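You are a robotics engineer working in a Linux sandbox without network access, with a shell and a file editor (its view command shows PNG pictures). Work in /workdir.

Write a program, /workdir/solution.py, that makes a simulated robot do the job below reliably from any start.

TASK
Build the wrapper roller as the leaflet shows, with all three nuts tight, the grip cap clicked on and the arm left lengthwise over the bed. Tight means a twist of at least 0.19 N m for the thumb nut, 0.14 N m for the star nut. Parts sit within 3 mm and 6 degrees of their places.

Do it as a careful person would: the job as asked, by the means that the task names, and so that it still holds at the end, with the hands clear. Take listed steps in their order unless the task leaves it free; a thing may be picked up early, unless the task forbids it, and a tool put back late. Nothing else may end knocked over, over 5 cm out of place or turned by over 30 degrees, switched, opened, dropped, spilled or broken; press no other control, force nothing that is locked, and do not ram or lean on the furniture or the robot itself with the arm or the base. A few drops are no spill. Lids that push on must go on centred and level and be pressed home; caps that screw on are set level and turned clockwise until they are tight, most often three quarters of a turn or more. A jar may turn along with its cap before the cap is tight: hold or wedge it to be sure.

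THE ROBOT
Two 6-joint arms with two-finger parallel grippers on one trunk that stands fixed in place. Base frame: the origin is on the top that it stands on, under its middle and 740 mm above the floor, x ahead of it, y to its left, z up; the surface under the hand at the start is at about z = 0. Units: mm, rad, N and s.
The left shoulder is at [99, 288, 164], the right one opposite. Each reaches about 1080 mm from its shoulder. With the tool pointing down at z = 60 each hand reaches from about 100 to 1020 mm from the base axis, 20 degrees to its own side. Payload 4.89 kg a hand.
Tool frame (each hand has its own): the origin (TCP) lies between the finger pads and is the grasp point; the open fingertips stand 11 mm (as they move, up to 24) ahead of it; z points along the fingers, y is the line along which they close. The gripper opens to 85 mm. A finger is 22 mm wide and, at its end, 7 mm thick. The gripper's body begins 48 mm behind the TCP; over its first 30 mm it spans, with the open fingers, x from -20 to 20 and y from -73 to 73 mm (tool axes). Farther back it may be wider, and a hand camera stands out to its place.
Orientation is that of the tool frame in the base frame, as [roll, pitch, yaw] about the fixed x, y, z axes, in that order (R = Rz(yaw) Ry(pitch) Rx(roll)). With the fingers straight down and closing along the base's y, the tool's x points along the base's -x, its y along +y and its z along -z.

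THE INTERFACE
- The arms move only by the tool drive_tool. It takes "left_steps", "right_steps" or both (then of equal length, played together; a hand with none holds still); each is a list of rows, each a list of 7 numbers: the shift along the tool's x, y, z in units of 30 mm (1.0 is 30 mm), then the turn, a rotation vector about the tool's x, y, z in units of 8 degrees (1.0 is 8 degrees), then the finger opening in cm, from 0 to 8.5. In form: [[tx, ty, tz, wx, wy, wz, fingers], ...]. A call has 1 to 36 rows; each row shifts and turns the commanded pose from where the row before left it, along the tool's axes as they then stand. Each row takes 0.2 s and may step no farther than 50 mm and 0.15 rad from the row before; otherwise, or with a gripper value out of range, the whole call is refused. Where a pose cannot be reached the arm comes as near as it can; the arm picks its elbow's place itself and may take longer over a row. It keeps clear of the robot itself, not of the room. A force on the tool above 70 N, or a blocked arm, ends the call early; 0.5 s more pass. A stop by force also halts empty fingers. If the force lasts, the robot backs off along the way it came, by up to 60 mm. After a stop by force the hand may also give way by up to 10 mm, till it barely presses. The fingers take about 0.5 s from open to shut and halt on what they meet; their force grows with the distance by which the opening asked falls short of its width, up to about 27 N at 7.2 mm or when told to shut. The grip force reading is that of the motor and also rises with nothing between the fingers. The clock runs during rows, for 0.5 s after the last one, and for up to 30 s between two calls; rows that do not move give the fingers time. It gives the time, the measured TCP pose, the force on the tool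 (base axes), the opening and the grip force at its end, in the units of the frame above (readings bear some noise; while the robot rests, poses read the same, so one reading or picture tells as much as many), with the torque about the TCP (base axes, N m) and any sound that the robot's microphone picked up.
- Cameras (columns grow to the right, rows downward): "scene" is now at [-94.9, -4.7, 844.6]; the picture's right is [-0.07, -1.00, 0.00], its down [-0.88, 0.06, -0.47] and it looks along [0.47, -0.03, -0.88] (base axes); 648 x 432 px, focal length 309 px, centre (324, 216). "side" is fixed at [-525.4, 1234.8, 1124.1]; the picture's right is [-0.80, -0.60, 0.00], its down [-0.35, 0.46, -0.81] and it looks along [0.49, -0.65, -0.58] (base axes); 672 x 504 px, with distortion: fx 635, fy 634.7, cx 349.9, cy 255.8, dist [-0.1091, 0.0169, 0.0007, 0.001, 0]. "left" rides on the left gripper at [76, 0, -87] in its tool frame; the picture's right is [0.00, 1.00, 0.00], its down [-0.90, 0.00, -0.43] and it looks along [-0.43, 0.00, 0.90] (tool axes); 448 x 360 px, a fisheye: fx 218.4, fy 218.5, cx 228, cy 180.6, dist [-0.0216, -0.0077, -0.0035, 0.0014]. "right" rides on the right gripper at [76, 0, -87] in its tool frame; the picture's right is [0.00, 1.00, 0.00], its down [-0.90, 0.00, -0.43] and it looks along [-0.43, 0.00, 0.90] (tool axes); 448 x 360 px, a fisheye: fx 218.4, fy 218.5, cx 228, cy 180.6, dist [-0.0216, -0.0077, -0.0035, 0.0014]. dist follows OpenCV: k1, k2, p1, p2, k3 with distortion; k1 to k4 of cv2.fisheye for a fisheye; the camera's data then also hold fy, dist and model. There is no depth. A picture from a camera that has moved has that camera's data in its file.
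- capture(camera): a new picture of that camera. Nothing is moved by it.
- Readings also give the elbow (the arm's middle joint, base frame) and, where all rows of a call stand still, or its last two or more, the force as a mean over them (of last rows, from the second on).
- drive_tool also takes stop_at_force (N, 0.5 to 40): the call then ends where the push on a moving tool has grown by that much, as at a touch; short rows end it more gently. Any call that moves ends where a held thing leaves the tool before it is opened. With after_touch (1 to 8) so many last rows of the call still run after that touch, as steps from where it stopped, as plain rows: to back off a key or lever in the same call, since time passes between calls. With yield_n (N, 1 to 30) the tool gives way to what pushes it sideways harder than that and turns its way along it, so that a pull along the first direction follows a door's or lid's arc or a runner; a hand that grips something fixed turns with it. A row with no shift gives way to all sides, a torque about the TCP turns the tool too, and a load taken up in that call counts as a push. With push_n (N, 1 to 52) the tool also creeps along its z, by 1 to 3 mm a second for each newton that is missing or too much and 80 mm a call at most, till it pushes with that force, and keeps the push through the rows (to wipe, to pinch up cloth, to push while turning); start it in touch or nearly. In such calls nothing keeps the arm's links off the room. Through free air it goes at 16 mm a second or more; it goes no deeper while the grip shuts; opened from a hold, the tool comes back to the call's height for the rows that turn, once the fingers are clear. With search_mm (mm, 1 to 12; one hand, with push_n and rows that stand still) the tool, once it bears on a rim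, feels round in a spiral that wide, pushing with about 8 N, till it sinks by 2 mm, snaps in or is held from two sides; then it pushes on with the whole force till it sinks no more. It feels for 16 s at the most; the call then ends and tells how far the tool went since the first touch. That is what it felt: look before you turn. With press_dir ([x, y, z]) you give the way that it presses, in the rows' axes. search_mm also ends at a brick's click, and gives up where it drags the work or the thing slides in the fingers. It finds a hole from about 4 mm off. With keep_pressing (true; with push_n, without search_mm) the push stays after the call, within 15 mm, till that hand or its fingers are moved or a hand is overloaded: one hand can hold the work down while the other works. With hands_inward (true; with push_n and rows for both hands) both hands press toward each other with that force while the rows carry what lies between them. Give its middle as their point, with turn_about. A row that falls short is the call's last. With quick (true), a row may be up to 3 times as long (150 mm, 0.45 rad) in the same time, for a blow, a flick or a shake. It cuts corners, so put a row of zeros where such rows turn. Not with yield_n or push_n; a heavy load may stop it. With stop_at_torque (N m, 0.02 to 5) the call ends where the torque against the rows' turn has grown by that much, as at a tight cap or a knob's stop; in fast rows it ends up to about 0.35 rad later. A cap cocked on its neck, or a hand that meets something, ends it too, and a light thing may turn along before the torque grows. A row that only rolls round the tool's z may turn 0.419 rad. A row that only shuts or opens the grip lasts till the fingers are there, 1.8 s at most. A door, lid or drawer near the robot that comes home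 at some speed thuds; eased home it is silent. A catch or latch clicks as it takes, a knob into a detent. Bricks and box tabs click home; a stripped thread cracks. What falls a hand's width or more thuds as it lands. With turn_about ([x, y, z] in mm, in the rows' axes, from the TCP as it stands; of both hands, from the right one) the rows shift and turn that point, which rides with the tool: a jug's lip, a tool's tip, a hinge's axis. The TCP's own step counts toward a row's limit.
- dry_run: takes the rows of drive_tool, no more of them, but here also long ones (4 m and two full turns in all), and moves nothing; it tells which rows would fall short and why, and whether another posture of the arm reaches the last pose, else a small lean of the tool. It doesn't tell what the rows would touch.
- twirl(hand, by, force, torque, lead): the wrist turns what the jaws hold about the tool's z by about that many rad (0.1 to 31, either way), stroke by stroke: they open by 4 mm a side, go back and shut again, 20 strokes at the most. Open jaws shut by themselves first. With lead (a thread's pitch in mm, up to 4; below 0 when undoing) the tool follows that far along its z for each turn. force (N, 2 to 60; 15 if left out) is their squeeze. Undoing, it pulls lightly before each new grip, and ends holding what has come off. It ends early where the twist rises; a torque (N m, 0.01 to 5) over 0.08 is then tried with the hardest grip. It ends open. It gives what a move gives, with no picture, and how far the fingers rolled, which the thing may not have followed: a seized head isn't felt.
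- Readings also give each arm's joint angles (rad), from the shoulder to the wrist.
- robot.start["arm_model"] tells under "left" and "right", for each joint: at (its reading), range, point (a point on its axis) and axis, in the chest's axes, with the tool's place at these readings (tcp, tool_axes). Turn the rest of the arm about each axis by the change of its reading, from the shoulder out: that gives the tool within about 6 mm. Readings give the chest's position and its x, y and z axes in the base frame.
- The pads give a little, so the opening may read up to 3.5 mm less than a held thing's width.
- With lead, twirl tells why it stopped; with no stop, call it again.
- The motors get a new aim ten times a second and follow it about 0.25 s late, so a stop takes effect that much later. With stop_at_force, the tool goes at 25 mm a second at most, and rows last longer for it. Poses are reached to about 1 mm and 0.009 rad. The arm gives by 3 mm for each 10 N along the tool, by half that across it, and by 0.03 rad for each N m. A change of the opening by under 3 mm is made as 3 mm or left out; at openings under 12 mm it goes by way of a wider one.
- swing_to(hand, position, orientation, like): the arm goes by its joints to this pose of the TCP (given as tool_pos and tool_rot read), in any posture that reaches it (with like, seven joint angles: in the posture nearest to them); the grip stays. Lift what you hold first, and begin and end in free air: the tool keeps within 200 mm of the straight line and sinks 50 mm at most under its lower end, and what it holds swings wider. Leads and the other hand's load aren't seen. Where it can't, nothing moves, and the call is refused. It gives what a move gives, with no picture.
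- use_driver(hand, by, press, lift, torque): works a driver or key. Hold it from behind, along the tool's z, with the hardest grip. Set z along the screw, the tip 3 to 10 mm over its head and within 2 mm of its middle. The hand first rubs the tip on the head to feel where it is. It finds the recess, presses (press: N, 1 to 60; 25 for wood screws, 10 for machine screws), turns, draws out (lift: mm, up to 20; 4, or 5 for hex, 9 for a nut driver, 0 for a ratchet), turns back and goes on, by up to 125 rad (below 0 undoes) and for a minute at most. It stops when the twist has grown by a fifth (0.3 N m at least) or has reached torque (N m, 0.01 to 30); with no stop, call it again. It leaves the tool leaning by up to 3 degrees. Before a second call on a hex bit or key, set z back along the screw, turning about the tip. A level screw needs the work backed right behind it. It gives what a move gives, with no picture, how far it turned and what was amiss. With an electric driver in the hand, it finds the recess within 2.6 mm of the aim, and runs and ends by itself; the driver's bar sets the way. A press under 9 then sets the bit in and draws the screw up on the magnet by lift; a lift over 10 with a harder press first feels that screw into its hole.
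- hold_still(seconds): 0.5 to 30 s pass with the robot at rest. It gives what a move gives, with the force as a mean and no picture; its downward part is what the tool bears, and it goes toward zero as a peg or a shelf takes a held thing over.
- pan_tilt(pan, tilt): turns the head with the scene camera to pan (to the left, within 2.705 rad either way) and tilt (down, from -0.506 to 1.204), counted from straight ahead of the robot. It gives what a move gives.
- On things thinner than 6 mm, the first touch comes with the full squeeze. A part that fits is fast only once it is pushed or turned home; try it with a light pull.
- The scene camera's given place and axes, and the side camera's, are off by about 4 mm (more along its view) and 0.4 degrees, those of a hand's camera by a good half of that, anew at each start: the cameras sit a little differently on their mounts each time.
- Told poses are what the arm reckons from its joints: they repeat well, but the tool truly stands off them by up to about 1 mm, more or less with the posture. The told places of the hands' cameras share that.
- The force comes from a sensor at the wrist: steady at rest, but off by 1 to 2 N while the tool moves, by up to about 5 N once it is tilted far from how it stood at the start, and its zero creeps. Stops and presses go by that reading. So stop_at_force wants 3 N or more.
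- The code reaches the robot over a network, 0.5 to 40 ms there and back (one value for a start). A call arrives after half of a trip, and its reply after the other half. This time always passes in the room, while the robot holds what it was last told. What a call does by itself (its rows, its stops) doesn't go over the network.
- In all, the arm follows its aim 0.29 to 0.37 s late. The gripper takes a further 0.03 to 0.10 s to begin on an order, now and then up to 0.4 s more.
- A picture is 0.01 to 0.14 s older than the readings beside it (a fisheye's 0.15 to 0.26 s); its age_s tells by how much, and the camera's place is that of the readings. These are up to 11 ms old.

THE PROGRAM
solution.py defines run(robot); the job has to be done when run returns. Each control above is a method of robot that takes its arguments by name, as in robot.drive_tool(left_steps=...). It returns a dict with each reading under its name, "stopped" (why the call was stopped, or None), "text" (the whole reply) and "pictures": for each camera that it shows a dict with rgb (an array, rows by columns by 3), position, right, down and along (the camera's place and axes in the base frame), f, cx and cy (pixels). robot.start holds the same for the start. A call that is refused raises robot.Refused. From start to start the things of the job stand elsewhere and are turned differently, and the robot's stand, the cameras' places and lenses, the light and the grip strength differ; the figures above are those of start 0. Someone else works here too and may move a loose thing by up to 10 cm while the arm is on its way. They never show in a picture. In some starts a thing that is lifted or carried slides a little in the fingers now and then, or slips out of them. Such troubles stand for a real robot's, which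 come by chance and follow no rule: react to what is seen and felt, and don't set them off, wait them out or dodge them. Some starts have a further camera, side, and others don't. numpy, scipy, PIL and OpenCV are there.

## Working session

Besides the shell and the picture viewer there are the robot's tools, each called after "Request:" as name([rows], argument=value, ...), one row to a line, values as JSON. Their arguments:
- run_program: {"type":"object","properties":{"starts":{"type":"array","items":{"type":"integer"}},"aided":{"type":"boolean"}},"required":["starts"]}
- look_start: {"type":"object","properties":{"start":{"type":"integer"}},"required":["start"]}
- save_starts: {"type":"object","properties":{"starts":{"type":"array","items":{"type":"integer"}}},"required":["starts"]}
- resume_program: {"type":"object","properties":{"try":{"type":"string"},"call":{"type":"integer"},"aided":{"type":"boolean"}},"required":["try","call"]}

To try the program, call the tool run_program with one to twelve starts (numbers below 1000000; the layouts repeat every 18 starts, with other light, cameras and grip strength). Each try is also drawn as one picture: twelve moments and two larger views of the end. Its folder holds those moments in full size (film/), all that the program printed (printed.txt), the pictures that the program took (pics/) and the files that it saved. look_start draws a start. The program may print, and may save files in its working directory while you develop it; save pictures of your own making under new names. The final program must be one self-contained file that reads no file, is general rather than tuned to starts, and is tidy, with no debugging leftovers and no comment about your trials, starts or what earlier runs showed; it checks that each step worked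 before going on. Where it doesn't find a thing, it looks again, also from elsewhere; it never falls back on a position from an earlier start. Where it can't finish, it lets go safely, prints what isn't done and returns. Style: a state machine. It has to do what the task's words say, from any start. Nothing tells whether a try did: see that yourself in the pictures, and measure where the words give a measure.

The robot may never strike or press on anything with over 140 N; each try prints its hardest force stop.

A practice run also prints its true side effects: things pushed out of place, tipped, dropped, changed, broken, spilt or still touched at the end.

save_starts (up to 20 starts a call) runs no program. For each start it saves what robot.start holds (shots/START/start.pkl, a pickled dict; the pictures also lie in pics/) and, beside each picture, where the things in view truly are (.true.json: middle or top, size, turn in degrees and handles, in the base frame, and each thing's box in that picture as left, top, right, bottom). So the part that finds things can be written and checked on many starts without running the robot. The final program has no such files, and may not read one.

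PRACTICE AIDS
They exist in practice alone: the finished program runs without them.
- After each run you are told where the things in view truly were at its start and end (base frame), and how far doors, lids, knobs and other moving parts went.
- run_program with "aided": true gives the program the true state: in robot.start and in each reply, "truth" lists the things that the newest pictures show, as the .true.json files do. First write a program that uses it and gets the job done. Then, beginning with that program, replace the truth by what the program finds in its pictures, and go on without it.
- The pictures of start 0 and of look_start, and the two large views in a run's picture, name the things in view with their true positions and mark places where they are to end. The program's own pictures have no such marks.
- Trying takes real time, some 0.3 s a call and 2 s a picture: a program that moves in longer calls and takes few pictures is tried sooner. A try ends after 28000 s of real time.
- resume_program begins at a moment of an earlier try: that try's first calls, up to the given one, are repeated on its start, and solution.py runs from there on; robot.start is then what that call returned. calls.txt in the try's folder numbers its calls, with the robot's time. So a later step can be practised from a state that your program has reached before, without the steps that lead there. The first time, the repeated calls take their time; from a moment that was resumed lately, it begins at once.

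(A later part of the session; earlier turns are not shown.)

```bash
cd /workdir && for r in 46 53; do echo "## $r"; sed -n '/===== 7 /,/RECOVER wall/p' runs/039_start$r/trace.txt | grep -v "  dry" | cut -c1-175 | awk '/tap|TOUCH/{n++; if(n>8) next} {print}' | head -44; done
```

```text
## 46
483   766 ===== 7 drum
487   771 PLAN right part [ 476.47 -326.26   27.3 ] grasp [ 0.    0.   16.57  0.    0.    0.  ] pick [ -5.61 405.32  -0.    -0.   -85.14] goal [  0.     0.     8.5    0.   -78
487   771 PICK wall 1352 cpu 57
489   776    r drive 16  [476.8, -326.1, 104.1] F [-0.46, 0.09, 0.06] M [-0.02, -0.04, 0.04] w 54.0  
490   776    fit 64 pick q=0.58 w=0.52 seen=1.00 d= [ 0.4   0.14 -0.    0.   -0.   -0.29] at [ 476.87 -327.87   27.3 ] -91.0
491   778    r drive 5  [476.0, -328.3, 75.3] F [-0.58, 0.27, -0.05] M [-0.06, -0.13, 0.02] w 54.0  
492   780    r drive 9 {'force': 8} [477.4, -327.8, 44.5] F [-0.83, 0.06, 0.07] M [-0.03, -0.16, 0.03] w 54.0  
493   782    r drive 3  [477.5, -327.9, 44.7] F [-0.73, 0.15, 0.4] M [-0.06, -0.11, 0.03] w 38.8  
494   782    fit 65 check_hold q=0.41 w=0.37 seen=0.72 d= [-0.19  0.05 -0.   -0.   -0.    0.19] at [ 477.55 -328.07   27.3 ] -91.2
495   784    r drive 7  [476.7, -327.6, 76.6] F [-0.53, 0.3, -4.24] M [-0.02, -0.08, 0.01] w 38.8  
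495   784 CARRY wall 1369 cpu 57
498   798 INSERT wall 1396 cpu 58
499   798    fit 66 check_hold q=0.62 w=0.28 seen=0.72 d= [ 0.01 -0.06 -0.    0.   -0.    0.3 ] at [373.84  50.81  80.69] 95.1
499   798    fit 67 locate q=0.66 w=0.63 seen=0.26 d= [-0.38 -0.09 -0.   -0.    0.   -0.31] at [398.59 199.79  17.99] -85.2
499   798    fit 68 locate q=0.59 w=0.58 seen=0.24 d= [ 0.15  0.07 -0.    0.   -0.    0.03] at [398.59 199.64  17.99] -85.2
500   800    r drive 9  [397.5, 53.6, 67.6] F [0.01, 2.54, -4.67] M [-0.42, -0.2, -0.21] w 38.8  
501   803    r drive 14 {'force': 5} [397.1, 54.4, 54.4] F [0.1, 2.6, -5.1] M [-0.4, -0.21, -0.21] w 38.8 row 12: TOUCH 
501   803      > tap [0. 0.] [-0.1  0.7] 5.1
501   803 VERIFY wall 1411 cpu 58
502   805    r drive 3  [397.0, 54.4, 54.4] F [-0.1, 2.72, -2.98] M [-0.38, -0.2, -0.23] w 43.1  
504   807    r drive 8  [329.5, 47.7, 107.7] F [0.63, 2.75, -1.8] M [-0.39, -0.23, -0.24] w 43.1  
505   807    fit 69 locate q=0.61 w=0.58 seen=0.51 d= [ 0.1  -0.62 -0.   -0.    0.    0.06] at [399.44 200.27  17.99] -84.3
505   807    fit 70 locate q=0.55 w=0.53 seen=0.47 d= [-0.1  -0.21  0.   -0.   -0.    0.04] at [399.12 200.34  17.99] -84.3
505   807    fit 71 seen_at_seat q=0.28 w=0.26 seen=0.90 d= [-0.09  0.65 -0.67 -0.   -0.07 -1.98] at [410.96  57.81  29.42] 93.7
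505   807      > off seat [ -2.1   -2.44  -0.67   0.11  -0.   177.96]
507   811    r drive 17  [410.7, 55.5, 140.1] F [-1.01, 0.98, -0.23] M [-0.17, -0.19, 0.02] w 85.1  
508   811    fit 72 locate q=0.66 w=0.63 seen=0.51 d= [ 0.43  0.27 -0.   -0.    0.    0.12] at [398.32 199.91  17.99] -84.1
508   811    fit 73 locate q=0.65 w=0.63 seen=0.45 d= [ 0.16 -0.05 -0.   -0.   -0.   -0.  ] at [398.3  199.75  17.99] -84.2
508   811    fit 74 seen_at_seat q=0.51 w=0.40 seen=0.95 d= [ 1.02 -0.69 -0.14  0.   -0.19  0.17] at [413.67  58.48  29.95] 96.0
508   811      > off seat [  -3.01    0.9    -0.14   -0.3    -0.   -179.88]
510   818    r drive 29  [410.6, 55.5, 140.0] F [-0.01, 0.15, -0.24] M [0.0, 0.02, 0.03] w 85.1  
511   818    fit 75 locate q=0.53 w=0.52 seen=0.55 d= [ 0.65 -0.44 -0.   -0.   -0.   -0.01] at [397.15 199.86  17.99] -84.2
511   818    fit 76 locate q=0.48 w=0.45 seen=0.57 d= [-0.12 -0.22 -0.   -0.   -0.    0.08] at [396.71 199.94  17.99] -84.1
511   818    fit 77 seen_at_seat q=0.65 w=0.60 seen=0.98 d= [ 1.43 -0.32  1.47  0.01  0.59 -0.6 ] at [412.52  59.07  31.56] 95.3
511   818      > off seat [ -3.35   1.19   1.47  -0.92   0.01 179.34]
511   818   !! Setback the drum is not at its seat
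511   818      > VERIFY: the drum is not at its seat
511   818 RECOVER wall 1439 cpu 60
514   822 ===== 7 drum
514   822 SEARCH wall 1444 cpu 60
525   844    pinpoint 3 9 ('drum', array([412.49,  58.87,  38.69]), array([-0.08,  0.  ,  1.  ]))
525   844    fit 78 pin
525   844 loose [('cover', 225, 289, np.float64(0.76)), ('thumb', 406, -264, np.float64(0.81)), ('thumb', 372, -206, np.float64(0.78)), ('grip', 360, 363, np.float64(0.74)), (
525   844 ===== 7 drum
## 53
624  1025 ===== 7 drum
628  1031 PLAN right part [ 545.44 -303.95   27.3 ] grasp [ 0.    0.   16.57  0.    0.    0.  ] pick [ -2.14 480.87   0.    -0.    71.51] goal [  0.     0.     8.5    0.   -78
628  1031 PICK wall 1726 cpu 72
630  1039    r drive 30  [545.1, -302.7, 102.7] F [-0.08, 0.13, 0.11] M [0.02, 0.01, -0.01] w 53.5  
631  1039    fit 72 pick q=0.55 w=0.52 seen=1.00 d= [ 0.44  0.38 -0.   -0.    0.   -0.83] at [ 545.88 -302.7    27.3 ] 68.5
632  1040    r drive 5  [545.7, -302.8, 76.8] F [0.0, 0.35, 0.19] M [-0.04, 0.01, 0.01] w 53.5  
633  1043    r drive 10 {'force': 8} [546.3, -302.7, 44.0] F [-0.15, 0.3, 0.32] M [-0.03, -0.05, 0.0] w 53.5  
634  1045    r drive 3  [546.6, -302.8, 44.2] F [-0.56, 0.29, 2.37] M [-0.06, -0.06, 0.0] w 39.3  
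635  1045    fit 73 check_hold q=0.54 w=0.51 seen=0.66 d= [-0.17 -0.07 -0.    0.   -0.   -1.  ] at [ 546.67 -302.82   27.3 ] 69.5
636  1047    r drive 7  [545.4, -302.9, 76.0] F [0.14, 0.55, -4.15] M [-0.07, 0.02, -0.03] w 38.9  
636  1047 CARRY wall 1746 cpu 72
638  1055 INSERT wall 1762 cpu 73
639  1055    fit 74 check_hold q=0.52 w=0.48 seen=0.65 d= [ 0.97 -0.04 -0.    0.    0.    0.31] at [376.13  46.32  79.77] 85.2
639  1055    fit 75 locate q=0.72 w=0.67 seen=0.20 d= [ 0.1  -0.69  0.   -0.   -0.    0.23] at [423.31 189.38  17.78] -94.6
639  1055    fit 76 locate q=0.66 w=0.64 seen=0.19 d= [-0.01  0.07  0.    0.   -0.    0.05] at [423.26 189.39  17.78] -94.6
640  1058    r drive 9  [399.0, 46.7, 67.2] F [-5.62, -0.65, -2.51] M [0.14, -0.34, 0.15] w 38.9  
641  1060    r drive 14 {'force': 5} [397.8, 46.9, 61.7] F [-5.5, -0.6, -1.2] M [0.0, -0.43, 0.22] w 38.9 row 7: TOUCH 
642  1060    fit 77 check_hold q=0.58 w=0.49 seen=0.65 d= [-0.29 -0.01 -0.   -0.   -0.   -0.09] at [411.09  45.05  51.44] 85.5
642  1060      > tap [0. 0.] [-0.6  0.1] 13.1
643  1062    r drive 14 {'force': 5} [397.3, 46.8, 61.1] F [-5.9, -0.5, -2.5] M [0.09, -0.42, 0.14] w 38.9 row 8: TOUCH 
643  1062      > tap [-0.8  0.3] [-0.3  0. ] 12.5
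644  1064    r drive 13 {'force': 5} [398.8, 46.5, 61.0] F [-5.6, -0.3, -0.5] M [-0.05, -0.32, 0.13] w 38.9 row 7: TOUCH 
644  1064      > tap [ 0.7 -0.3] [-0.2  0.3] 12.4
645  1066    r drive 13 {'force': 5} [397.9, 46.1, 61.0] F [-5.1, -1.0, -1.1] M [0.02, -0.39, 0.23] w 38.9 row 7: TOUCH 
645  1066      > tap [-0.1 -0.6] [-0.4  0.2] 12.4
649  1072    fit 78 check_hold q=0.59 w=0.59 seen=0.65 d= [-0.06 -0.04 -0.    0.   -0.   -0.01] at [412.53  44.21  50.8 ] 85.2
656  1084    fit 79 check_hold q=0.54 w=0.50 seen=0.65 d= [-0.14 -0.05 -0.    0.    0.   -0.05] at [411.26  44.22  50.31] 85.5
663  1096    fit 80 check_hold q=0.51 w=0.41 seen=0.65 d= [-0.15 -0.04 -0.    0.    0.    0.  ] at [411.09  44.05  49.85] 85.3
670  1108    fit 81 check_hold q=0.52 w=0.41 seen=0.65 d= [-0.06 -0.03 -0.    0.    0.   -0.1 ] at [410.82  43.64  49.57] 85.6
675  1118   !! Setback the drum stuck 11 mm above its seat
675  1118      > INSERT: the drum stuck 11 mm above its seat
675  1118 RECOVER wall 1983 cpu 74
683  1137 ===== 7 drum
685  1137 PLAN right part [ 545.88 -302.7    27.3 ] grasp [ 0.    0.   16.57  0.    0.    0.  ] pick [ -1.99 481.62   0.    -0.    70.53] goal [  0.     0.     8.5    0.   -78
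685  1137 PICK wall 2015 cpu 75
687  1139    r drive 3  [546.0, -302.6, 104.4] F [-0.36, 0.05, -0.22] M [0.0, -0.01, -0.01] w 54.0  
688  1139    fit 82 pick q=0.67 w=0.64 seen=1.00 d= [ 0.18  0.44  0.   -0.    0.   -0.09] at [ 545.19 -303.13   27.3 ] 68.5
689  1141    r drive 5  [544.9, -303.4, 75.9] F [-0.22, 0.13, 0.29] M [-0.02, -0.04, 0.01] w 54.0  
690  1143    r drive 9 {'force': 8} [545.0, -302.4, 44.3] F [-0.24, -0.01, 0.3] M [-0.03, -0.06, 0.01] w 54.0  
691  1145    r drive 3  [545.1, -302.4, 44.4] F [-0.7, 0.0, 2.05] M [-0.04, -0.06, 0.0] w 38.9  
692  1145    fit 83 check_hold q=0.48 w=0.43 seen=0.65 d= [-0.31 -0.02 -0.    0.    0.   -0.25] at [ 545.   -302.72   27.3 ] 68.7
693  1147    r drive 7  [545.7, -302.3, 76.1] F [-0.45, 0.48, -3.67] M [-0.07, -0.05, -0.02] w 38.9  
693  1147 CARRY wall 2030 cpu 75
695  1155 INSERT wall 2044 cpu 76
```

```bash
cd /workdir && wc -l src/*.py && cat src/a_head.py src/b_shapes.py
```

```text
    84 src/a_head.py
   266 src/b_shapes.py
   536 src/c_vision.py
   307 src/d_motion.py
   320 src/e_plan.py
   568 src/f_job.py
  2081 total
"""Builds the wrapper roller with a two-armed robot.

The program is a state machine (class Assembly). It surveys the table with the hand cameras,
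calibrates them on the swing arm, and then takes each part through FIND, PICK, CARRY, INSERT,
FASTEN and VERIFY, in the order of the leaflet. Things are located by laying the edges of
measured models on the pictures. Units: mm, rad, N. A pose is a 4 x 4 matrix in the base frame.
"""
import copy
import enum
import functools
import itertools
import math
from dataclasses import dataclass, field

import cv2
import numpy as np
from scipy.ndimage import gaussian_filter1d
from scipy.spatial.distance import cdist
from scipy.spatial.transform import Rotation

DEG = math.pi / 180
SIDES = ("left", "right")


class Setback(Exception):
    """Something did not go as planned."""


# ---------------------------------------------------------------------------------------------
# Poses
# ---------------------------------------------------------------------------------------------

def shift(x=0.0, y=0.0, z=0.0):
    pose = np.eye(4)
    pose[:3, 3] = x, y, z
    return pose


def turn(x=0.0, y=0.0, z=0.0):
    pose = np.eye(4)
    pose[:3, :3] = cv2.Rodrigues(np.array([x, y, z], float))[0]
    return pose


def place(x, y, z=0.0, yaw=0.0):
    return shift(x, y, z) @ turn(z=yaw)


def inverse(pose):
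    back = np.eye(4)
    back[:3, :3] = pose[:3, :3].T
    back[:3, 3] = -pose[:3, 3] @ pose[:3, :3]
    return back


def apply(pose, points):
    return np.asarray(points, float) @ pose[:3, :3].T + pose[:3, 3]


def raised(pose, height):
    return shift(z=height) @ pose


def rotation_of(pose):
    return Rotation.from_matrix(pose[:3, :3]).as_rotvec()


def yaw_of(pose):
    return math.atan2(pose[1, 0], pose[0, 0])


def tilt_of(pose):
    return math.acos(np.clip(pose[2, 2], -1, 1))


def wrap(angle):
    return (angle + math.pi) % (2 * math.pi) - math.pi


def apart(a, b):
    """Distance between two poses, seen from above."""
    return float(np.hypot(*(a[:2, 3] - b[:2, 3])))


# ---------------------------------------------------------------------------------------------
# Shapes
# ---------------------------------------------------------------------------------------------

def spread(low, high, step):
    count = max(2, int((high - low) / step))
    return low + (high - low) * (np.arange(count) + 0.5) / count


class Box:
    """A box along the axes of its frame."""

    def __init__(self, xs, ys, zs):
        self.low, self.high = np.sort(np.array([xs, ys, zs], float), axis=1).T

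    def edges(self, eye, step):
        for a in range(3):
            b, c = (a + 1) % 3, (a + 2) % 3
            along = spread(self.low[a], self.high[a], step)
            for side_b, side_c in itertools.product((self.low, self.high), repeat=2):
                points = np.empty((len(along), 3))
                points[:, a], points[:, b], points[:, c] = along, side_b[b], side_c[c]
                yield points, np.tile(np.eye(3)[a], (len(along), 1))

    def hides(self, points, eye):
        way = eye - points + 1e-9
        a, b = (self.low + 0.02 - points) / way, (self.high - 0.02 - points) / way
        enter, leave = np.minimum(a, b).max(1), np.maximum(a, b).min(1)
        return (enter < leave) & (leave > 0) & (enter < 1)

    def distance(self, points):
        out = np.maximum(self.low - points, points - self.high)
        return np.linalg.norm(np.maximum(out, 0), axis=1) + np.minimum(out.max(1), 0)


class Cylinder:
    """A cylinder along the z axis of its frame, with or without a bore."""

    def __init__(self, radius, zs, at=(0, 0), bore=0.0):
        self.radius, (self.low, self.high), self.bore = radius, zs, bore
        self.at = np.array(at, float)

    def ring(self, radius, z, step):
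        a = np.linspace(0, 2 * math.pi, max(16, int(2 * math.pi * radius / step)), endpoint=False)
        points = np.c_[self.at + radius * np.c_[np.cos(a), np.sin(a)], np.full(len(a), z)]
        return points, np.c_[-np.sin(a), np.cos(a), 0 * a]

    def mouth(self, eye, step):
        return self.ring(self.bore, self.high if eye[2] > self.low else self.low, step)

    def edges(self, eye, step):
        yield self.ring(self.radius, self.low, step)
        yield self.ring(self.radius, self.high, step)
        if self.bore:
            yield self.mouth(eye, step)
        to_eye = eye[:2] - self.at
        heading = math.atan2(to_eye[1], to_eye[0])
        half = math.acos(min(1.0, self.radius / (np.hypot(*to_eye) + 1e-9)))
        z = spread(self.low, self.high, step)
        for a in (heading - half, heading + half):
            foot = self.at + self.radius * np.array([math.cos(a), math.sin(a)])
            yield np.c_[np.tile(foot, (len(z), 1)), z], np.tile([0.0, 0.0, 1.0], (len(z), 1))

    def hides(self, points, eye):
        way, out = eye - points + 1e-9, points[:, :2] - self.at
        a, b = (way[:, :2] ** 2).sum(1), (out * way[:, :2]).sum(1)
        room = b * b - a * ((out ** 2).sum(1) - (self.radius - 0.02) ** 2)
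        root = np.sqrt(np.maximum(room, 0))
        low, high = [(z - points[:, 2]) / way[:, 2] for z in (self.low + 0.02, self.high - 0.02)]
        enter = np.maximum((-b - root) / a, np.minimum(low, high))
        leave = np.minimum((-b + root) / a, np.maximum(low, high))
        return (room > 0) & (enter < leave) & (leave > 0) & (enter < 1)

    def distance(self, points):
        out = np.c_[np.linalg.norm(points[:, :2] - self.at, axis=1) - self.radius,
                    np.maximum(self.low - points[:, 2], points[:, 2] - self.high)]
        return np.linalg.norm(np.maximum(out, 0), axis=1) + np.minimum(out.max(1), 0)


class Hole(Cylinder):
    """A hole through another solid: only its mouth shows."""

    def __init__(self, radius, zs, at=(0, 0)):
        super().__init__(0.0, zs, at, bore=radius)

    def edges(self, eye, step):
        yield self.mouth(eye, step)

    def hides(self, points, eye):
        return np.zeros(len(points), bool)


class Star(Cylinder):
    """A cylinder with six lobes, one of them on the x axis."""

    def __init__(self, radius, zs, lobe, bore):
        super().__init__(radius - lobe, zs, bore=bore)
        self.lobe = lobe

    def edges(self, eye, step):
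        a = np.linspace(0, 2 * math.pi, max(36, int(7 * self.radius / step)), endpoint=False)
        rim = (self.radius + self.lobe * (1 + np.cos(6 * a))) * np.exp(1j * a)
        way = np.roll(rim, -1) - np.roll(rim, 1)
        way /= abs(way)
        z = self.high if eye[2] > self.low else self.low
        yield np.c_[rim.real, rim.imag, np.full(len(a), z)], np.c_[way.real, way.imag, 0 * a]
        yield self.mouth(eye, step)

    def distance(self, points):
        return super().distance(points) - self.lobe


class Balls:
    """Balls, as rows of x, y, z and radius; only to keep clear of."""

    def __init__(self, balls):
        self.balls = balls

    def distance(self, points):
        return (cdist(points, self.balls[:, :3]) - self.balls[:, 3]).min(1)


class Shape:
    """A rigid group of solids, kept as pairs of a frame and the solids that lie in it."""

    def __init__(self, *solids, groups=()):
        self.groups = ([(np.eye(4), solids)] if solids else []) + list(groups)

    def __add__(self, other):
        return Shape(groups=self.groups + other.groups)

    def at(self, pose):
        return Shape(groups=[(pose @ frame, solids) for frame, solids in self.groups])

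    def hides(self, points, eye):
        hidden = np.zeros(len(points), bool)
        for frame, solids in self.groups:
            back = inverse(frame)
            local, local_eye = apply(back, points), apply(back, eye)
            for solid in solids:
                hidden |= solid.hides(local, local_eye)
        return hidden

    def distance(self, points):
        nearest = np.full(len(points), np.inf)
        for frame, solids in self.groups:
            local = apply(inverse(frame), points)
            for solid in solids:
                nearest = np.minimum(nearest, solid.distance(local))
        return nearest

    def edges(self, eye, step):
        """Points on all edges, their directions, and the number of the edge of each."""
        points, ways = [], []
        for frame, solids in self.groups:
            local_eye = apply(inverse(frame), eye)
            for solid in solids:
                for on, way in solid.edges(local_eye, step):
                    points.append(apply(frame, on))
                    ways.append(way @ frame[:3, :3].T)
        numbers = np.repeat(np.arange(len(points)), [len(on) for on in points])
        return np.vstack(points), np.vstack(ways), numbers

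    def points(self, step=8.0):
        """Points all over the outside, as seen from above and from below."""
        return np.vstack([self.edges(np.array(eye), step)[0] for eye in ([1e3, 0, 1e3], [0, 1e3, -1e3])])


# ---------------------------------------------------------------------------------------------
# The parts. An upright part has its origin in the middle of its foot. The swing arm has its
# origin under the hub, x toward the handle post and y toward the rear bar. The bed has its
# origin on the table under the pivot stud, and x along its length.
# ---------------------------------------------------------------------------------------------

BED_TOP, BED_LENGTH, BED_WIDTH = 10.0, 380.0, 150.0
PIVOT_INSET, PIVOT_SHOULDER, PIVOT_TOP = 35.0, 48.3, 61.0
FORKS, FORK_TOP, POCKET_FLOOR = (52.1, 238.1), 29.5, 3.0
PIN_Y, STUD_TOP = 22.0, 48.7
MIDDLE, BAR_Y, BAR_TOP, WIPER_PIN_TOP = 145.1, 31.0, 13.0, 26.4
POST, BOSS_TOP, HANDLE_FOOT, POST_SHOULDER, POST_TOP = 290.1, 12.5, 14.0, 97.4, 107.0
HUB_TOP = 21.5


def swing_arm():
    solids = [Cylinder(14.8, (0, HUB_TOP), bore=6.6),
              Box((12, FORKS[0] - 9), (-9, 9), (0, 6)),
              Box((FORKS[1] + 9, POST - 13), (-9, 9), (0, 6)),
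              Box((FORKS[0] + 7.4, FORKS[1] - 7.4), (BAR_Y - 6.7, BAR_Y + 6.9), (0, BAR_TOP)),
              Cylinder(16.9, (0, BOSS_TOP), (POST, 0)),
              Cylinder(6, (BOSS_TOP - 2, POST_SHOULDER), (POST, 0)),
              Cylinder(3, (POST_SHOULDER - 2, POST_TOP), (POST, 0))]
    for x, side in itertools.product(FORKS, (-1, 1)):
        solids += [Box((x - 7, x + 7), (11.7 * side, 31.7 * side), (0, FORK_TOP)),
                   Box((x + 7.3 * side, x + 10.3 * side), (-16, 16), (0, 6)),
                   Cylinder(2.6, (FORK_TOP - 2, STUD_TOP if side > 0 else 37.5), (x, PIN_Y * side))]
    solids += [Cylinder(2.9, (BAR_TOP - 2, WIPER_PIN_TOP), (MIDDLE + x, BAR_Y)) for x in (-40, 40)]
    return Shape(*solids)


UP, SIDE, EDGE, OVER = (0, 0, 1), (1, 0, 0), (0, 1, 0), (0, 0, -1)    # directions in a part
ASKEW = (0.66, 0, 0.75)            # of a nut that lies on the rims of its hub and its wheel


@dataclass(eq=False)
class Kind:
    """A kind of part: what it looks like and how it may lie."""
    name: str
    shape: Shape
    colour: str
    fold: int                      # it looks alike this many times in a turn about z; 0 if round
    flips: bool = False            # whether it looks alike upside down
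    ups: tuple = (UP,)             # which of its directions may point up after a fall
    stand: Box = None              # what it lies on at first
    hull: np.ndarray = field(init=False)

    def __post_init__(self):
        self.hull = self.shape.points()

    def middle(self):
        return (self.hull.min(0) + self.hull.max(0)) / 2

    def rest(self, up=UP):
        """Its pose on the table when one of its directions points up."""
        axis = np.cross(up, UP) if any(up[:2]) else np.array(EDGE)
        pose = turn(*math.acos(up[2]) * axis / np.linalg.norm(axis))
        return raised(pose, -apply(pose, self.hull)[:, 2].min())

    def first_rest(self):
        return shift(z=-self.stand.low[2]) if self.stand else self.rest()

    def spun(self, *turns):
        """A turn about its middle."""
        return shift(*self.middle()) @ turn(*turns) @ shift(*-self.middle())

    def likenesses(self):
        """The turns about its z axis after which it looks alike."""
        return [turn(z=yaw * DEG) for yaw in np.arange(0, 360, 360 / (self.fold or 24))]


PLATE = Shape(Box((-PIVOT_INSET, BED_LENGTH - PIVOT_INSET), (-BED_WIDTH / 2, BED_WIDTH / 2),
                  (0, BED_TOP)))
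PIVOT = Shape(Cylinder(5.9, (BED_TOP - 2, PIVOT_SHOULDER)), Cylinder(3.8, (46, PIVOT_TOP)))
LEAFLET = Shape(Box((0, 2), (-210, 210), (0, 303))).at(turn(y=30 * DEG))
BEHIND_LEAFLET = Shape(Box((30, 215), (-215, 215), (0, 50)), Box((215, 400), (-1500, 1500), (0, 900)))
NEIGHBOURS = Shape(                # the work places on both sides: x from the leaflet, y from the bed's middle
    Box((-340, 300), (555, 1500), (0, 60)), Box((-30, 300), (730, 1500), (0, 290)),
    Box((-480, 300), (-1500, -690), (0, 130)))
KINDS = {kind.name: kind for kind in (
    Kind("swing arm", swing_arm(), "red", 1, stand=Box((40, 247), (-41, 41), (-12, 0))),
    Kind("collar", Shape(Cylinder(15.7, (0, 8), bore=6.5)), "yellow", 0, True, (UP, SIDE)),
    Kind("star nut", Shape(Star(14.7, (5, 17), 1.2, 4.1), Cylinder(8.6, (0, 6), bore=4.1)),
         "dark", 6, False, (UP, SIDE, OVER, ASKEW)),
    Kind("bearing block", Shape(Box((-7, 7), (-11, -6.5), (0, 26.5)), Box((-7, 7), (6.5, 11), (0, 26.5)),
                                Box((-7, 7), (-6.5, 6.5), (0, 4.6))), "green", 2, False, (UP, SIDE, EDGE, OVER)),
    Kind("wiper", Shape(Box((-64.8, 64.8), (-7, 7), (0, 26)), *[Hole(3.6, (0, 26), (x, 0)) for x in (-40, 40)]),
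         "blue", 2, True, (UP, EDGE)),
    Kind("drum", Shape(Cylinder(19.2, (-79.6, 79.6)), Cylinder(4.5, (-99, 99))).at(turn(y=90 * DEG)),
         "grey", 2, stand=Box((-61, 61), (-25, 25), (-27.3, -11))),
    Kind("cover", Shape(Box((-7.7, 7.7), (-32, 32), (0, 10)), *[Hole(3.4, (0, 10), (0, y)) for y in (-PIN_Y, PIN_Y)]),
         "dark", 2, True, (UP, SIDE)),
    Kind("thumb nut", Shape(Cylinder(12.8, (6, 15), bore=3.1), Cylinder(6, (0, 7), bore=3.1)),
         "grey", 0, False, (UP, SIDE, OVER, ASKEW)),
    Kind("grip", Shape(Cylinder(15.8, (0, 75), bore=6.5)), "brown", 0, True, (UP, SIDE)),
    Kind("cap", Shape(Cylinder(11.9, (0, 11.6)), Hole(4.3, (0, 0))), "red", 0, False, (UP, SIDE, OVER)),
)}
ARM = KINDS["swing arm"]
```

```bash
cd /workdir && cat src/d_motion.py
```

```text
# ---------------------------------------------------------------------------------------------
# The arms
# ---------------------------------------------------------------------------------------------

DOWN = np.diag([-1.0, 1.0, -1.0, 1.0])      # fingers down, closing along y, camera toward -x
UPPER_ARM, FOREARM, WRIST_LINK, WRIST_OFFSET, TOOL_LENGTH = 425.0, 392.0, 100.0, 134.0, 242.0
WRIST_RANGE, PAD = 172 * DEG, 11.0
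STIFFNESS = 3.2                             # N for each mm that the arm gives along the tool
SENSOR_LEVER = 0.11                         # m from the force sensor to the TCP
MOST_ROWS, ROW_SHIFT, ROW_TURN, ROW_ROLL = 36, 42.0, 0.135, 0.4


def rod(start, end, radius, margin=0.0):
    """Balls (x, y, z, radius) that fill a rod."""
    count = int(np.linalg.norm(np.subtract(end, start)) / radius) + 2
    return np.c_[np.linspace(start, end, count), np.full(count, radius + margin)]


def moved_balls(pose, balls):
    return np.c_[apply(pose, balls[:, :3]), balls[:, 3]]


@functools.lru_cache(maxsize=None)
def gripper_balls(opening):
    """The gripper with its camera in the tool frame, with the gap that each piece should keep."""
    tip, gap, swing = fingertip(opening), opening / 2, 0.8 * (1 - opening / FULL_OPENING) - 0.13
    knuckle = np.array([0, 30.6 + 31.8 * math.cos(swing), 31.8 * math.sin(swing) - 83.5])
    rods = [rod((0, -22, -69), (0, 22, -69), 21, 2), rod((0, 0, -108), (0, 0, -150), 39, 5),
            rod((45, 0, -102), (78, 0, -96), 27, 5)]
    for x, y in itertools.product((-1, 1), repeat=2):
        mirror, elbow = np.array([x, y, 1]), np.array([7, gap + 25, tip - 51])
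        pieces = [rod((7, gap + 3.8, tip - 4), (7, gap + 3.8, tip - 36), 3.8),
                  [(PAD, gap, tip, 0), (PAD, gap + 7.5, tip, 0)],
                  rod((6, gap + 7, tip - 32), elbow, 6.5, 1.5), rod(elbow, knuckle + [7, 0, 0], 6.5, 2),
                  rod((14, 13, -77), (14, gap + 8, tip - 44.5), 6, 1.5)]
        rods.append(np.vstack(pieces) * np.r_[mirror, 1])
    return np.vstack(rods)


def line(start, goal):
    """The straight way between two poses, as a function from 0..1 to poses."""
    way, about = goal[:3, 3] - start[:3, 3], rotation_of(inverse(start) @ goal)
    return lambda t: shift(*t * way) @ start @ turn(*t * about)


def backed(pose, height):
    """The tool drawn back along its own axis until it has risen by `height`, unless it leans very far."""
    return pose @ shift(z=height / min(pose[2, 2], -0.7))


def righted(pose):
    """The tool turned about the TCP to point straight down."""
    return place(*pose[:3, 3], math.atan2(-pose[1, 0] - pose[0, 1], pose[1, 1] - pose[0, 0])) @ DOWN


def rows_needed(leg):
    poses = [leg(t) for t in np.linspace(0, 1, 9)]
    steps = [inverse(a) @ b for a, b in zip(poses, poses[1:])]
    return 8 * max(max(np.linalg.norm(step[:3, 3]) / ROW_SHIFT, np.linalg.norm(rotation_of(step)) / ROW_TURN)
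                   for step in steps)


def eased(leg, speed=1.0):
    """Poses along a leg, one for each row, that start and end gently."""
    needed = rows_needed(leg)
    for count in itertools.count(1):
        ramp = np.minimum(np.arange(count), np.arange(count)[::-1])
        sizes = np.minimum(speed, 0.18 + 0.3 * ramp)
        if sizes.sum() >= needed:
            return [leg(t) for t in np.cumsum(sizes) / sizes.sum()]


def rows_between(poses, opening):
    steps = [inverse(a) @ b for a, b in zip(poses, poses[1:])]
    return [np.r_[step[:3, 3] / 30, rotation_of(step) / (8 * DEG), opening / 10].tolist() for step in steps]


class Hand:
    """One arm with its gripper and camera."""

    def __init__(self, robot, side):
        self.robot, self.side = robot, side
        self.outward = 1 if side == "left" else -1
        self.shoulder = np.add(robot.start["chest position"], robot.start["arm_model"][side]["point"][0])
        self.mount = np.eye(4)                 # how the camera sits off its told place
        self.opening = FULL_OPENING            # as asked; `width` is as read
        self.heard = False                     # whether something has snapped home
        self.read(robot.start)

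    def read(self, reply):
        self.pose = shift(*reply[f"{self.side}_tool_pos"])
        self.pose[:3, :3] = Rotation.from_euler("xyz", reply[f"{self.side}_tool_rot"]).as_matrix()
        self.heard |= any(word in str(reply.get("heard")) for word in ("snap", "click"))
        self.width = reply[f"{self.side}_gripper_width"]
        force = np.array(reply[f"{self.side}_ft_force"])
        self.force = np.array(reply.get(f"{self.side}_mean force", force))
        self.torque = reply[f"{self.side}_torque"] + np.cross(SENSOR_LEVER * self.pose[:3, 2], force - self.force)
        return reply

    # Where the arm can be

    def posture(self, pose):
        """The arm's heading, the wrist's reach along it, and the wrist's three turns."""
        x, y, _ = apply(pose, (0, 0, -TOOL_LENGTH)) - self.shoulder
        reach = math.sqrt(max(x * x + y * y - WRIST_OFFSET ** 2, 0.0))
        heading = wrap(math.atan2(y, x) + self.outward * math.atan2(WRIST_OFFSET, reach))
        wrist = turn(z=-heading) @ pose @ DOWN
        return (heading, reach, math.atan2(wrist[0, 2], wrist[2, 2]), -math.asin(np.clip(wrist[1, 2], -1, 1)),
                math.atan2(wrist[1, 0], wrist[1, 1]))

    def fold(self, pose):
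        """The wrist and the joint at the forearm's end, from the shoulder and along the arm's heading."""
        _, reach, pitch, _, _ = self.posture(pose)
        height = pose[2, 3] - TOOL_LENGTH * pose[2, 2] - self.shoulder[2]
        wrist = np.array([reach, -self.outward * WRIST_OFFSET, height])
        return wrist, wrist - WRIST_LINK * np.array([math.cos(pitch), 0, -math.sin(pitch)])

    def cramp(self, pose):
        """How near the arm is to the ends of its travel: 0 at ease, 1 at the most."""
        span = math.hypot(*self.fold(pose)[1][::2])
        return max(0.0, (210 - span) / 85, (abs(self.posture(pose)[4]) - WRIST_RANGE) / (30 * DEG) + 1)

    def links(self, pose):
        """Balls around the links next to the shoulder and next to the wrist; None if out of reach."""
        (heading, reach, _, _, roll), (wrist, joint) = self.posture(pose), self.fold(pose)
        span = math.hypot(joint[0], joint[2])
        if reach < 95 or not 125 < span < UPPER_ARM + FOREARM - 25 or abs(roll) > WRIST_RANGE or abs(heading) > 2.9:
            return None
        rise = math.atan2(joint[2], joint[0]) + math.acos(
            (UPPER_ARM ** 2 + span ** 2 - FOREARM ** 2) / (2 * UPPER_ARM * span))
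        elbow, aside = UPPER_ARM * np.array([math.cos(rise), 0, math.sin(rise)]), wrist * [0, 1, 0]
        frame = place(*self.shoulder, heading)
        inner = [rod((0, 0, -150), (0, 0, 0), 62), rod((0, 0, 0), aside, 58), rod(aside, aside + elbow, 45)]
        outer = [rod(elbow, joint - aside, 45, 15), rod(joint - aside, joint, 48, 15), rod(joint, wrist, 48, 15),
                 rod(wrist, apply(inverse(frame) @ pose, (0, 0, -170)), 45, 10)]
        return moved_balls(frame, np.vstack(inner)), moved_balls(frame, np.vstack(outer))

    def body(self, pose):
        """The room that the whole arm takes up."""
        gripper = moved_balls(pose, rod((0, 0, -40), (0, 0, -130), 85))
        return Shape(Balls(np.vstack([gripper, *(self.links(pose) or ())])))

    def rest(self, heading):
        """A pose high up and out of the other arm's way."""
        out = shift(380, -self.outward * WRIST_OFFSET, 350)
        return place(*self.shoulder[:2], yaw=self.outward * heading) @ out @ DOWN

    def gaps(self, poses, opening, room, load=None):
        """For each pose the gaps between the pieces of the arm, or of its load, and everything else."""
        tool = gripper_balls(round(opening))
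        if load is not None:
            tool = np.vstack([tool, np.c_[load, np.zeros(len(load))]])
        balls, own = [], []
        for pose in poses:
            links = self.links(pose)
            if links is None:
                balls.append(np.zeros((1, 4)))
                own.append(np.array([-1e3]))
                continue
            inner, outer = links
            ends = moved_balls(pose, tool)
            balls.append(np.vstack([ends, outer]))
            to_inner = Balls(inner).distance(ends[:, :3]) - ends[:, 3]
            own.append(np.r_[to_inner, np.full(len(outer), np.inf)])
        joined = np.vstack(balls)
        gaps = np.minimum(room.distance(joined[:, :3]) - joined[:, 3], np.concatenate(own))
        return np.split(gaps, np.cumsum([len(some) for some in balls])[:-1])

    def arc(self, start, goal, bend):
        """The way round the shoulder between two poses, drawn in by `bend`; a load stays level."""
        a, b = np.array(self.posture(start)), np.array(self.posture(goal))
        spin = b[0] + b[4] - a[0] - a[4]
        rest = rotation_of(inverse(turn(z=spin) @ start) @ goal)
        chord = (a[1] + b[1]) / 2 * (1 - math.cos((b[0] - a[0]) / 2))

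        def at(t):
            heading, reach = (a + t * (b - a))[:2]
            reach = max(reach - 4 * t * (1 - t) * (0 if bend is None else chord + bend), min(a[1], b[1], 220))
            pose = turn(z=t * spin) @ start @ turn(*t * rest)
            wrist = apply(place(*self.shoulder, heading), (reach, -self.outward * WRIST_OFFSET, 0))
            pose[:2, 3] = wrist[:2] + TOOL_LENGTH * pose[:2, 2]
            pose[2, 3] += t * (goal[2, 3] - start[2, 3])
            return pose
        return at

    def routes(self, start, goal, opening, room, load=None):
        """Clear ways between two poses, the lowest first: up from the one, over, and down to the other."""
        tool = gripper_balls(round(opening))[:, :3] if load is None else load

        def least_gap(leg, first=0):
            ts = np.linspace(0, 1, int(2 * rows_needed(leg)) + 3)[first:]
            return min(gaps.min() for gaps in self.gaps([leg(t) for t in ts], opening, room, load))

        def way_up(pose, height):
            rise = max(0.0, height - apply(pose, tool)[:, 2].min())
            choices = [raised(pose, rise), backed(pose, rise)] + [raised(righted(pose), rise)] * (load is None)
            tops = [min(gaps.min(), 14.0) for gaps in self.gaps(choices, opening, room, load)]
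            for number in np.argsort(np.negative(tops), kind="stable"):
                if number < 2 or least_gap(line(pose, choices[number]), 1) > -3:
                    return choices[number], tops[number]

        for height in (40,) * (load is not None) + (60,) * bool(apart(start, goal) < 30) + (90, 140, 200, 290):
            ends, gaps = zip(way_up(start, height), way_up(goal, height))
            wanted = min(gaps) - 2
            for bend in (0, None, 90) * bool(wanted > (11 if height == 40 else -12)):
                leg = self.arc(*ends, bend)
                if least_gap(leg) > wanted:
                    yield [line(start, ends[0]), leg, line(ends[1], goal)]

    def can_follow(self, legs):
        """Asks the robot whether the arm can go along these legs from where it stands."""
        counts = np.array([rows_needed(leg) for leg in legs]) + 0.01
        counts = np.ceil(counts * min(0.5, (MOST_ROWS - len(legs)) / counts.sum())).astype(int)
        poses = [leg(t) for leg, count in zip(legs, counts) for t in np.linspace(0, 1, count + 1)[1:]]
        try:
            reply = self.robot.dry_run(**{f"{self.side}_steps": rows_between([self.pose] + poses, self.opening)})
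        except self.robot.Refused:
            return False
        return "every row is in reach" in reply["text"]

    # Moves

    def drive(self, poses, settle=2, **options):
        """Takes the tool through poses, a row for each. Returns the last reply."""
        poses = [self.pose] + poses
        rows = rows_between(poses + poses[-1:] * settle, self.opening)
        for first in range(0, len(rows), MOST_ROWS):
            reply = self.read(self.robot.drive_tool(**{f"{self.side}_steps": rows[first:first + MOST_ROWS]}, **options))
            if "left the tool" in str(reply["stopped"]):
                raise Setback(f"something has slipped out of the {self.side} hand")
            if reply["stopped"]:
                break
        return reply

    def follow(self, legs, speed=1.0):
        """Goes along legs. If the arm meets something, it goes back a little of the way it came."""
        poses = [self.pose] + [pose for leg in legs if rows_needed(leg) > 0.02 for pose in eased(leg, speed)]
        stopped = poses[1:] and self.drive(poses[1:])["stopped"]
        misses = [np.linalg.norm(off[:3, 3]) + 100 * abs(off[:3, :3]).max() for off in np.array(poses) - self.pose]
        if stopped:
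            reached = int(np.argmin(misses))
            self.drive(eased(line(self.pose, poses[max(0, reached - 2)]), 0.5))
        if stopped or misses[-1] > 12:
            raise Setback(f"the {self.side} arm did not get there")

    def move(self, goal, speed=1.0):
        self.follow([line(self.pose, goal)], speed)

    def try_travel(self, goal, room, load=None, tries=2):
        """Goes to a pose if the arm can get there, gently if it carries something. Returns whether it did."""
        routes = self.routes(self.pose, goal, max(self.opening, self.width), room, load)
        for legs in itertools.islice(routes, tries):
            if self.can_follow(legs):
                self.follow(legs, 1.0 if load is None else 0.6)
                return True
        return False

    def travel(self, goal, room, load=None):
        if not self.try_travel(goal, room, load, 15):
            raise Setback(f"the {self.side} arm has no clear way")

    def draw_back(self, heights, room):
        """Draws the tool back along its axis by the first of these heights for which there is room, if any."""
        poses = [backed(self.pose, height) for height in heights]
        now, *then = [gaps.min() for gaps in self.gaps([self.pose] + poses, self.opening, room)]
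        for pose, gap in zip(poses, then):
            if gap > min(now - 3, 0) and self.can_follow([line(self.pose, pose)]):
                return self.move(pose, 0.5)

    def feel(self, way, force, step=2.0, lead_in=()):
        """Shifts the tool in short steps. Returns whether it stopped at a touch. It does not turn
        the tool, because the wrist follows small turns poorly and the tool would stray."""
        start = lead_in[-1] if lead_in else np.zeros(3)
        ways = np.linspace(start, way, max(1, round(np.linalg.norm(way - start) / step)) + 1)[1:]
        poses = [shift(*part) @ self.pose for part in (*lead_in, *ways)]
        return bool(self.drive(poses, 3, stop_at_force=force)["stopped"])

    def lower(self, way, force, rise=0.0):
        """Rises if told to, makes the level part of a shift, and feels its way straight down."""
        over = np.r_[way[:2], rise]
        return self.feel(way, force, lead_in=[over * (0, 0, 1)] * bool(rise) + [over] * 2)

    def screw(self, angle, pitch, torque, step):
        """Turns the tool clockwise down a thread. Returns the angle turned, and whether the twist stopped it."""
        start, roll = self.pose, self.posture(self.pose)[4]
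        turns = np.linspace(0, angle, math.ceil(angle / step) + 1)[1:]
        reply = self.drive([start @ shift(z=pitch * a / (2 * math.pi)) @ turn(z=a) for a in turns], 3,
                           stop_at_torque=torque)
        return roll - self.posture(self.pose)[4], bool(reply["stopped"])

    def regrip(self, opening, back, point):
        """Opens, rolls back by an angle, brings the TCP to a point and shuts again."""
        count = math.ceil(abs(back) / ROW_ROLL)
        rows = [[0] * 6 + [opening / 10]] + [[0] * 5 + [-back / count / (8 * DEG), opening / 10] for _ in range(count)]
        self.opening = opening
        self.read(self.robot.drive_tool(**{f"{self.side}_steps": rows + rows[:1] * 2}))
        there = shift(*point - self.pose[:3, 3]) @ self.pose
        rows = rows_between([self.pose, there, there], opening) + [[0] * 7] * 4
        self.opening = 0.0
        self.read(self.robot.drive_tool(**{f"{self.side}_steps": rows}))

    def set_fingers(self, opening):
        self.opening = min(opening, FULL_OPENING)
        self.drive([], settle=3)

    def look(self):
        return View(self.robot.capture(camera=self.side)["pictures"][self.side], self.pose, self.width, self.mount)
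```

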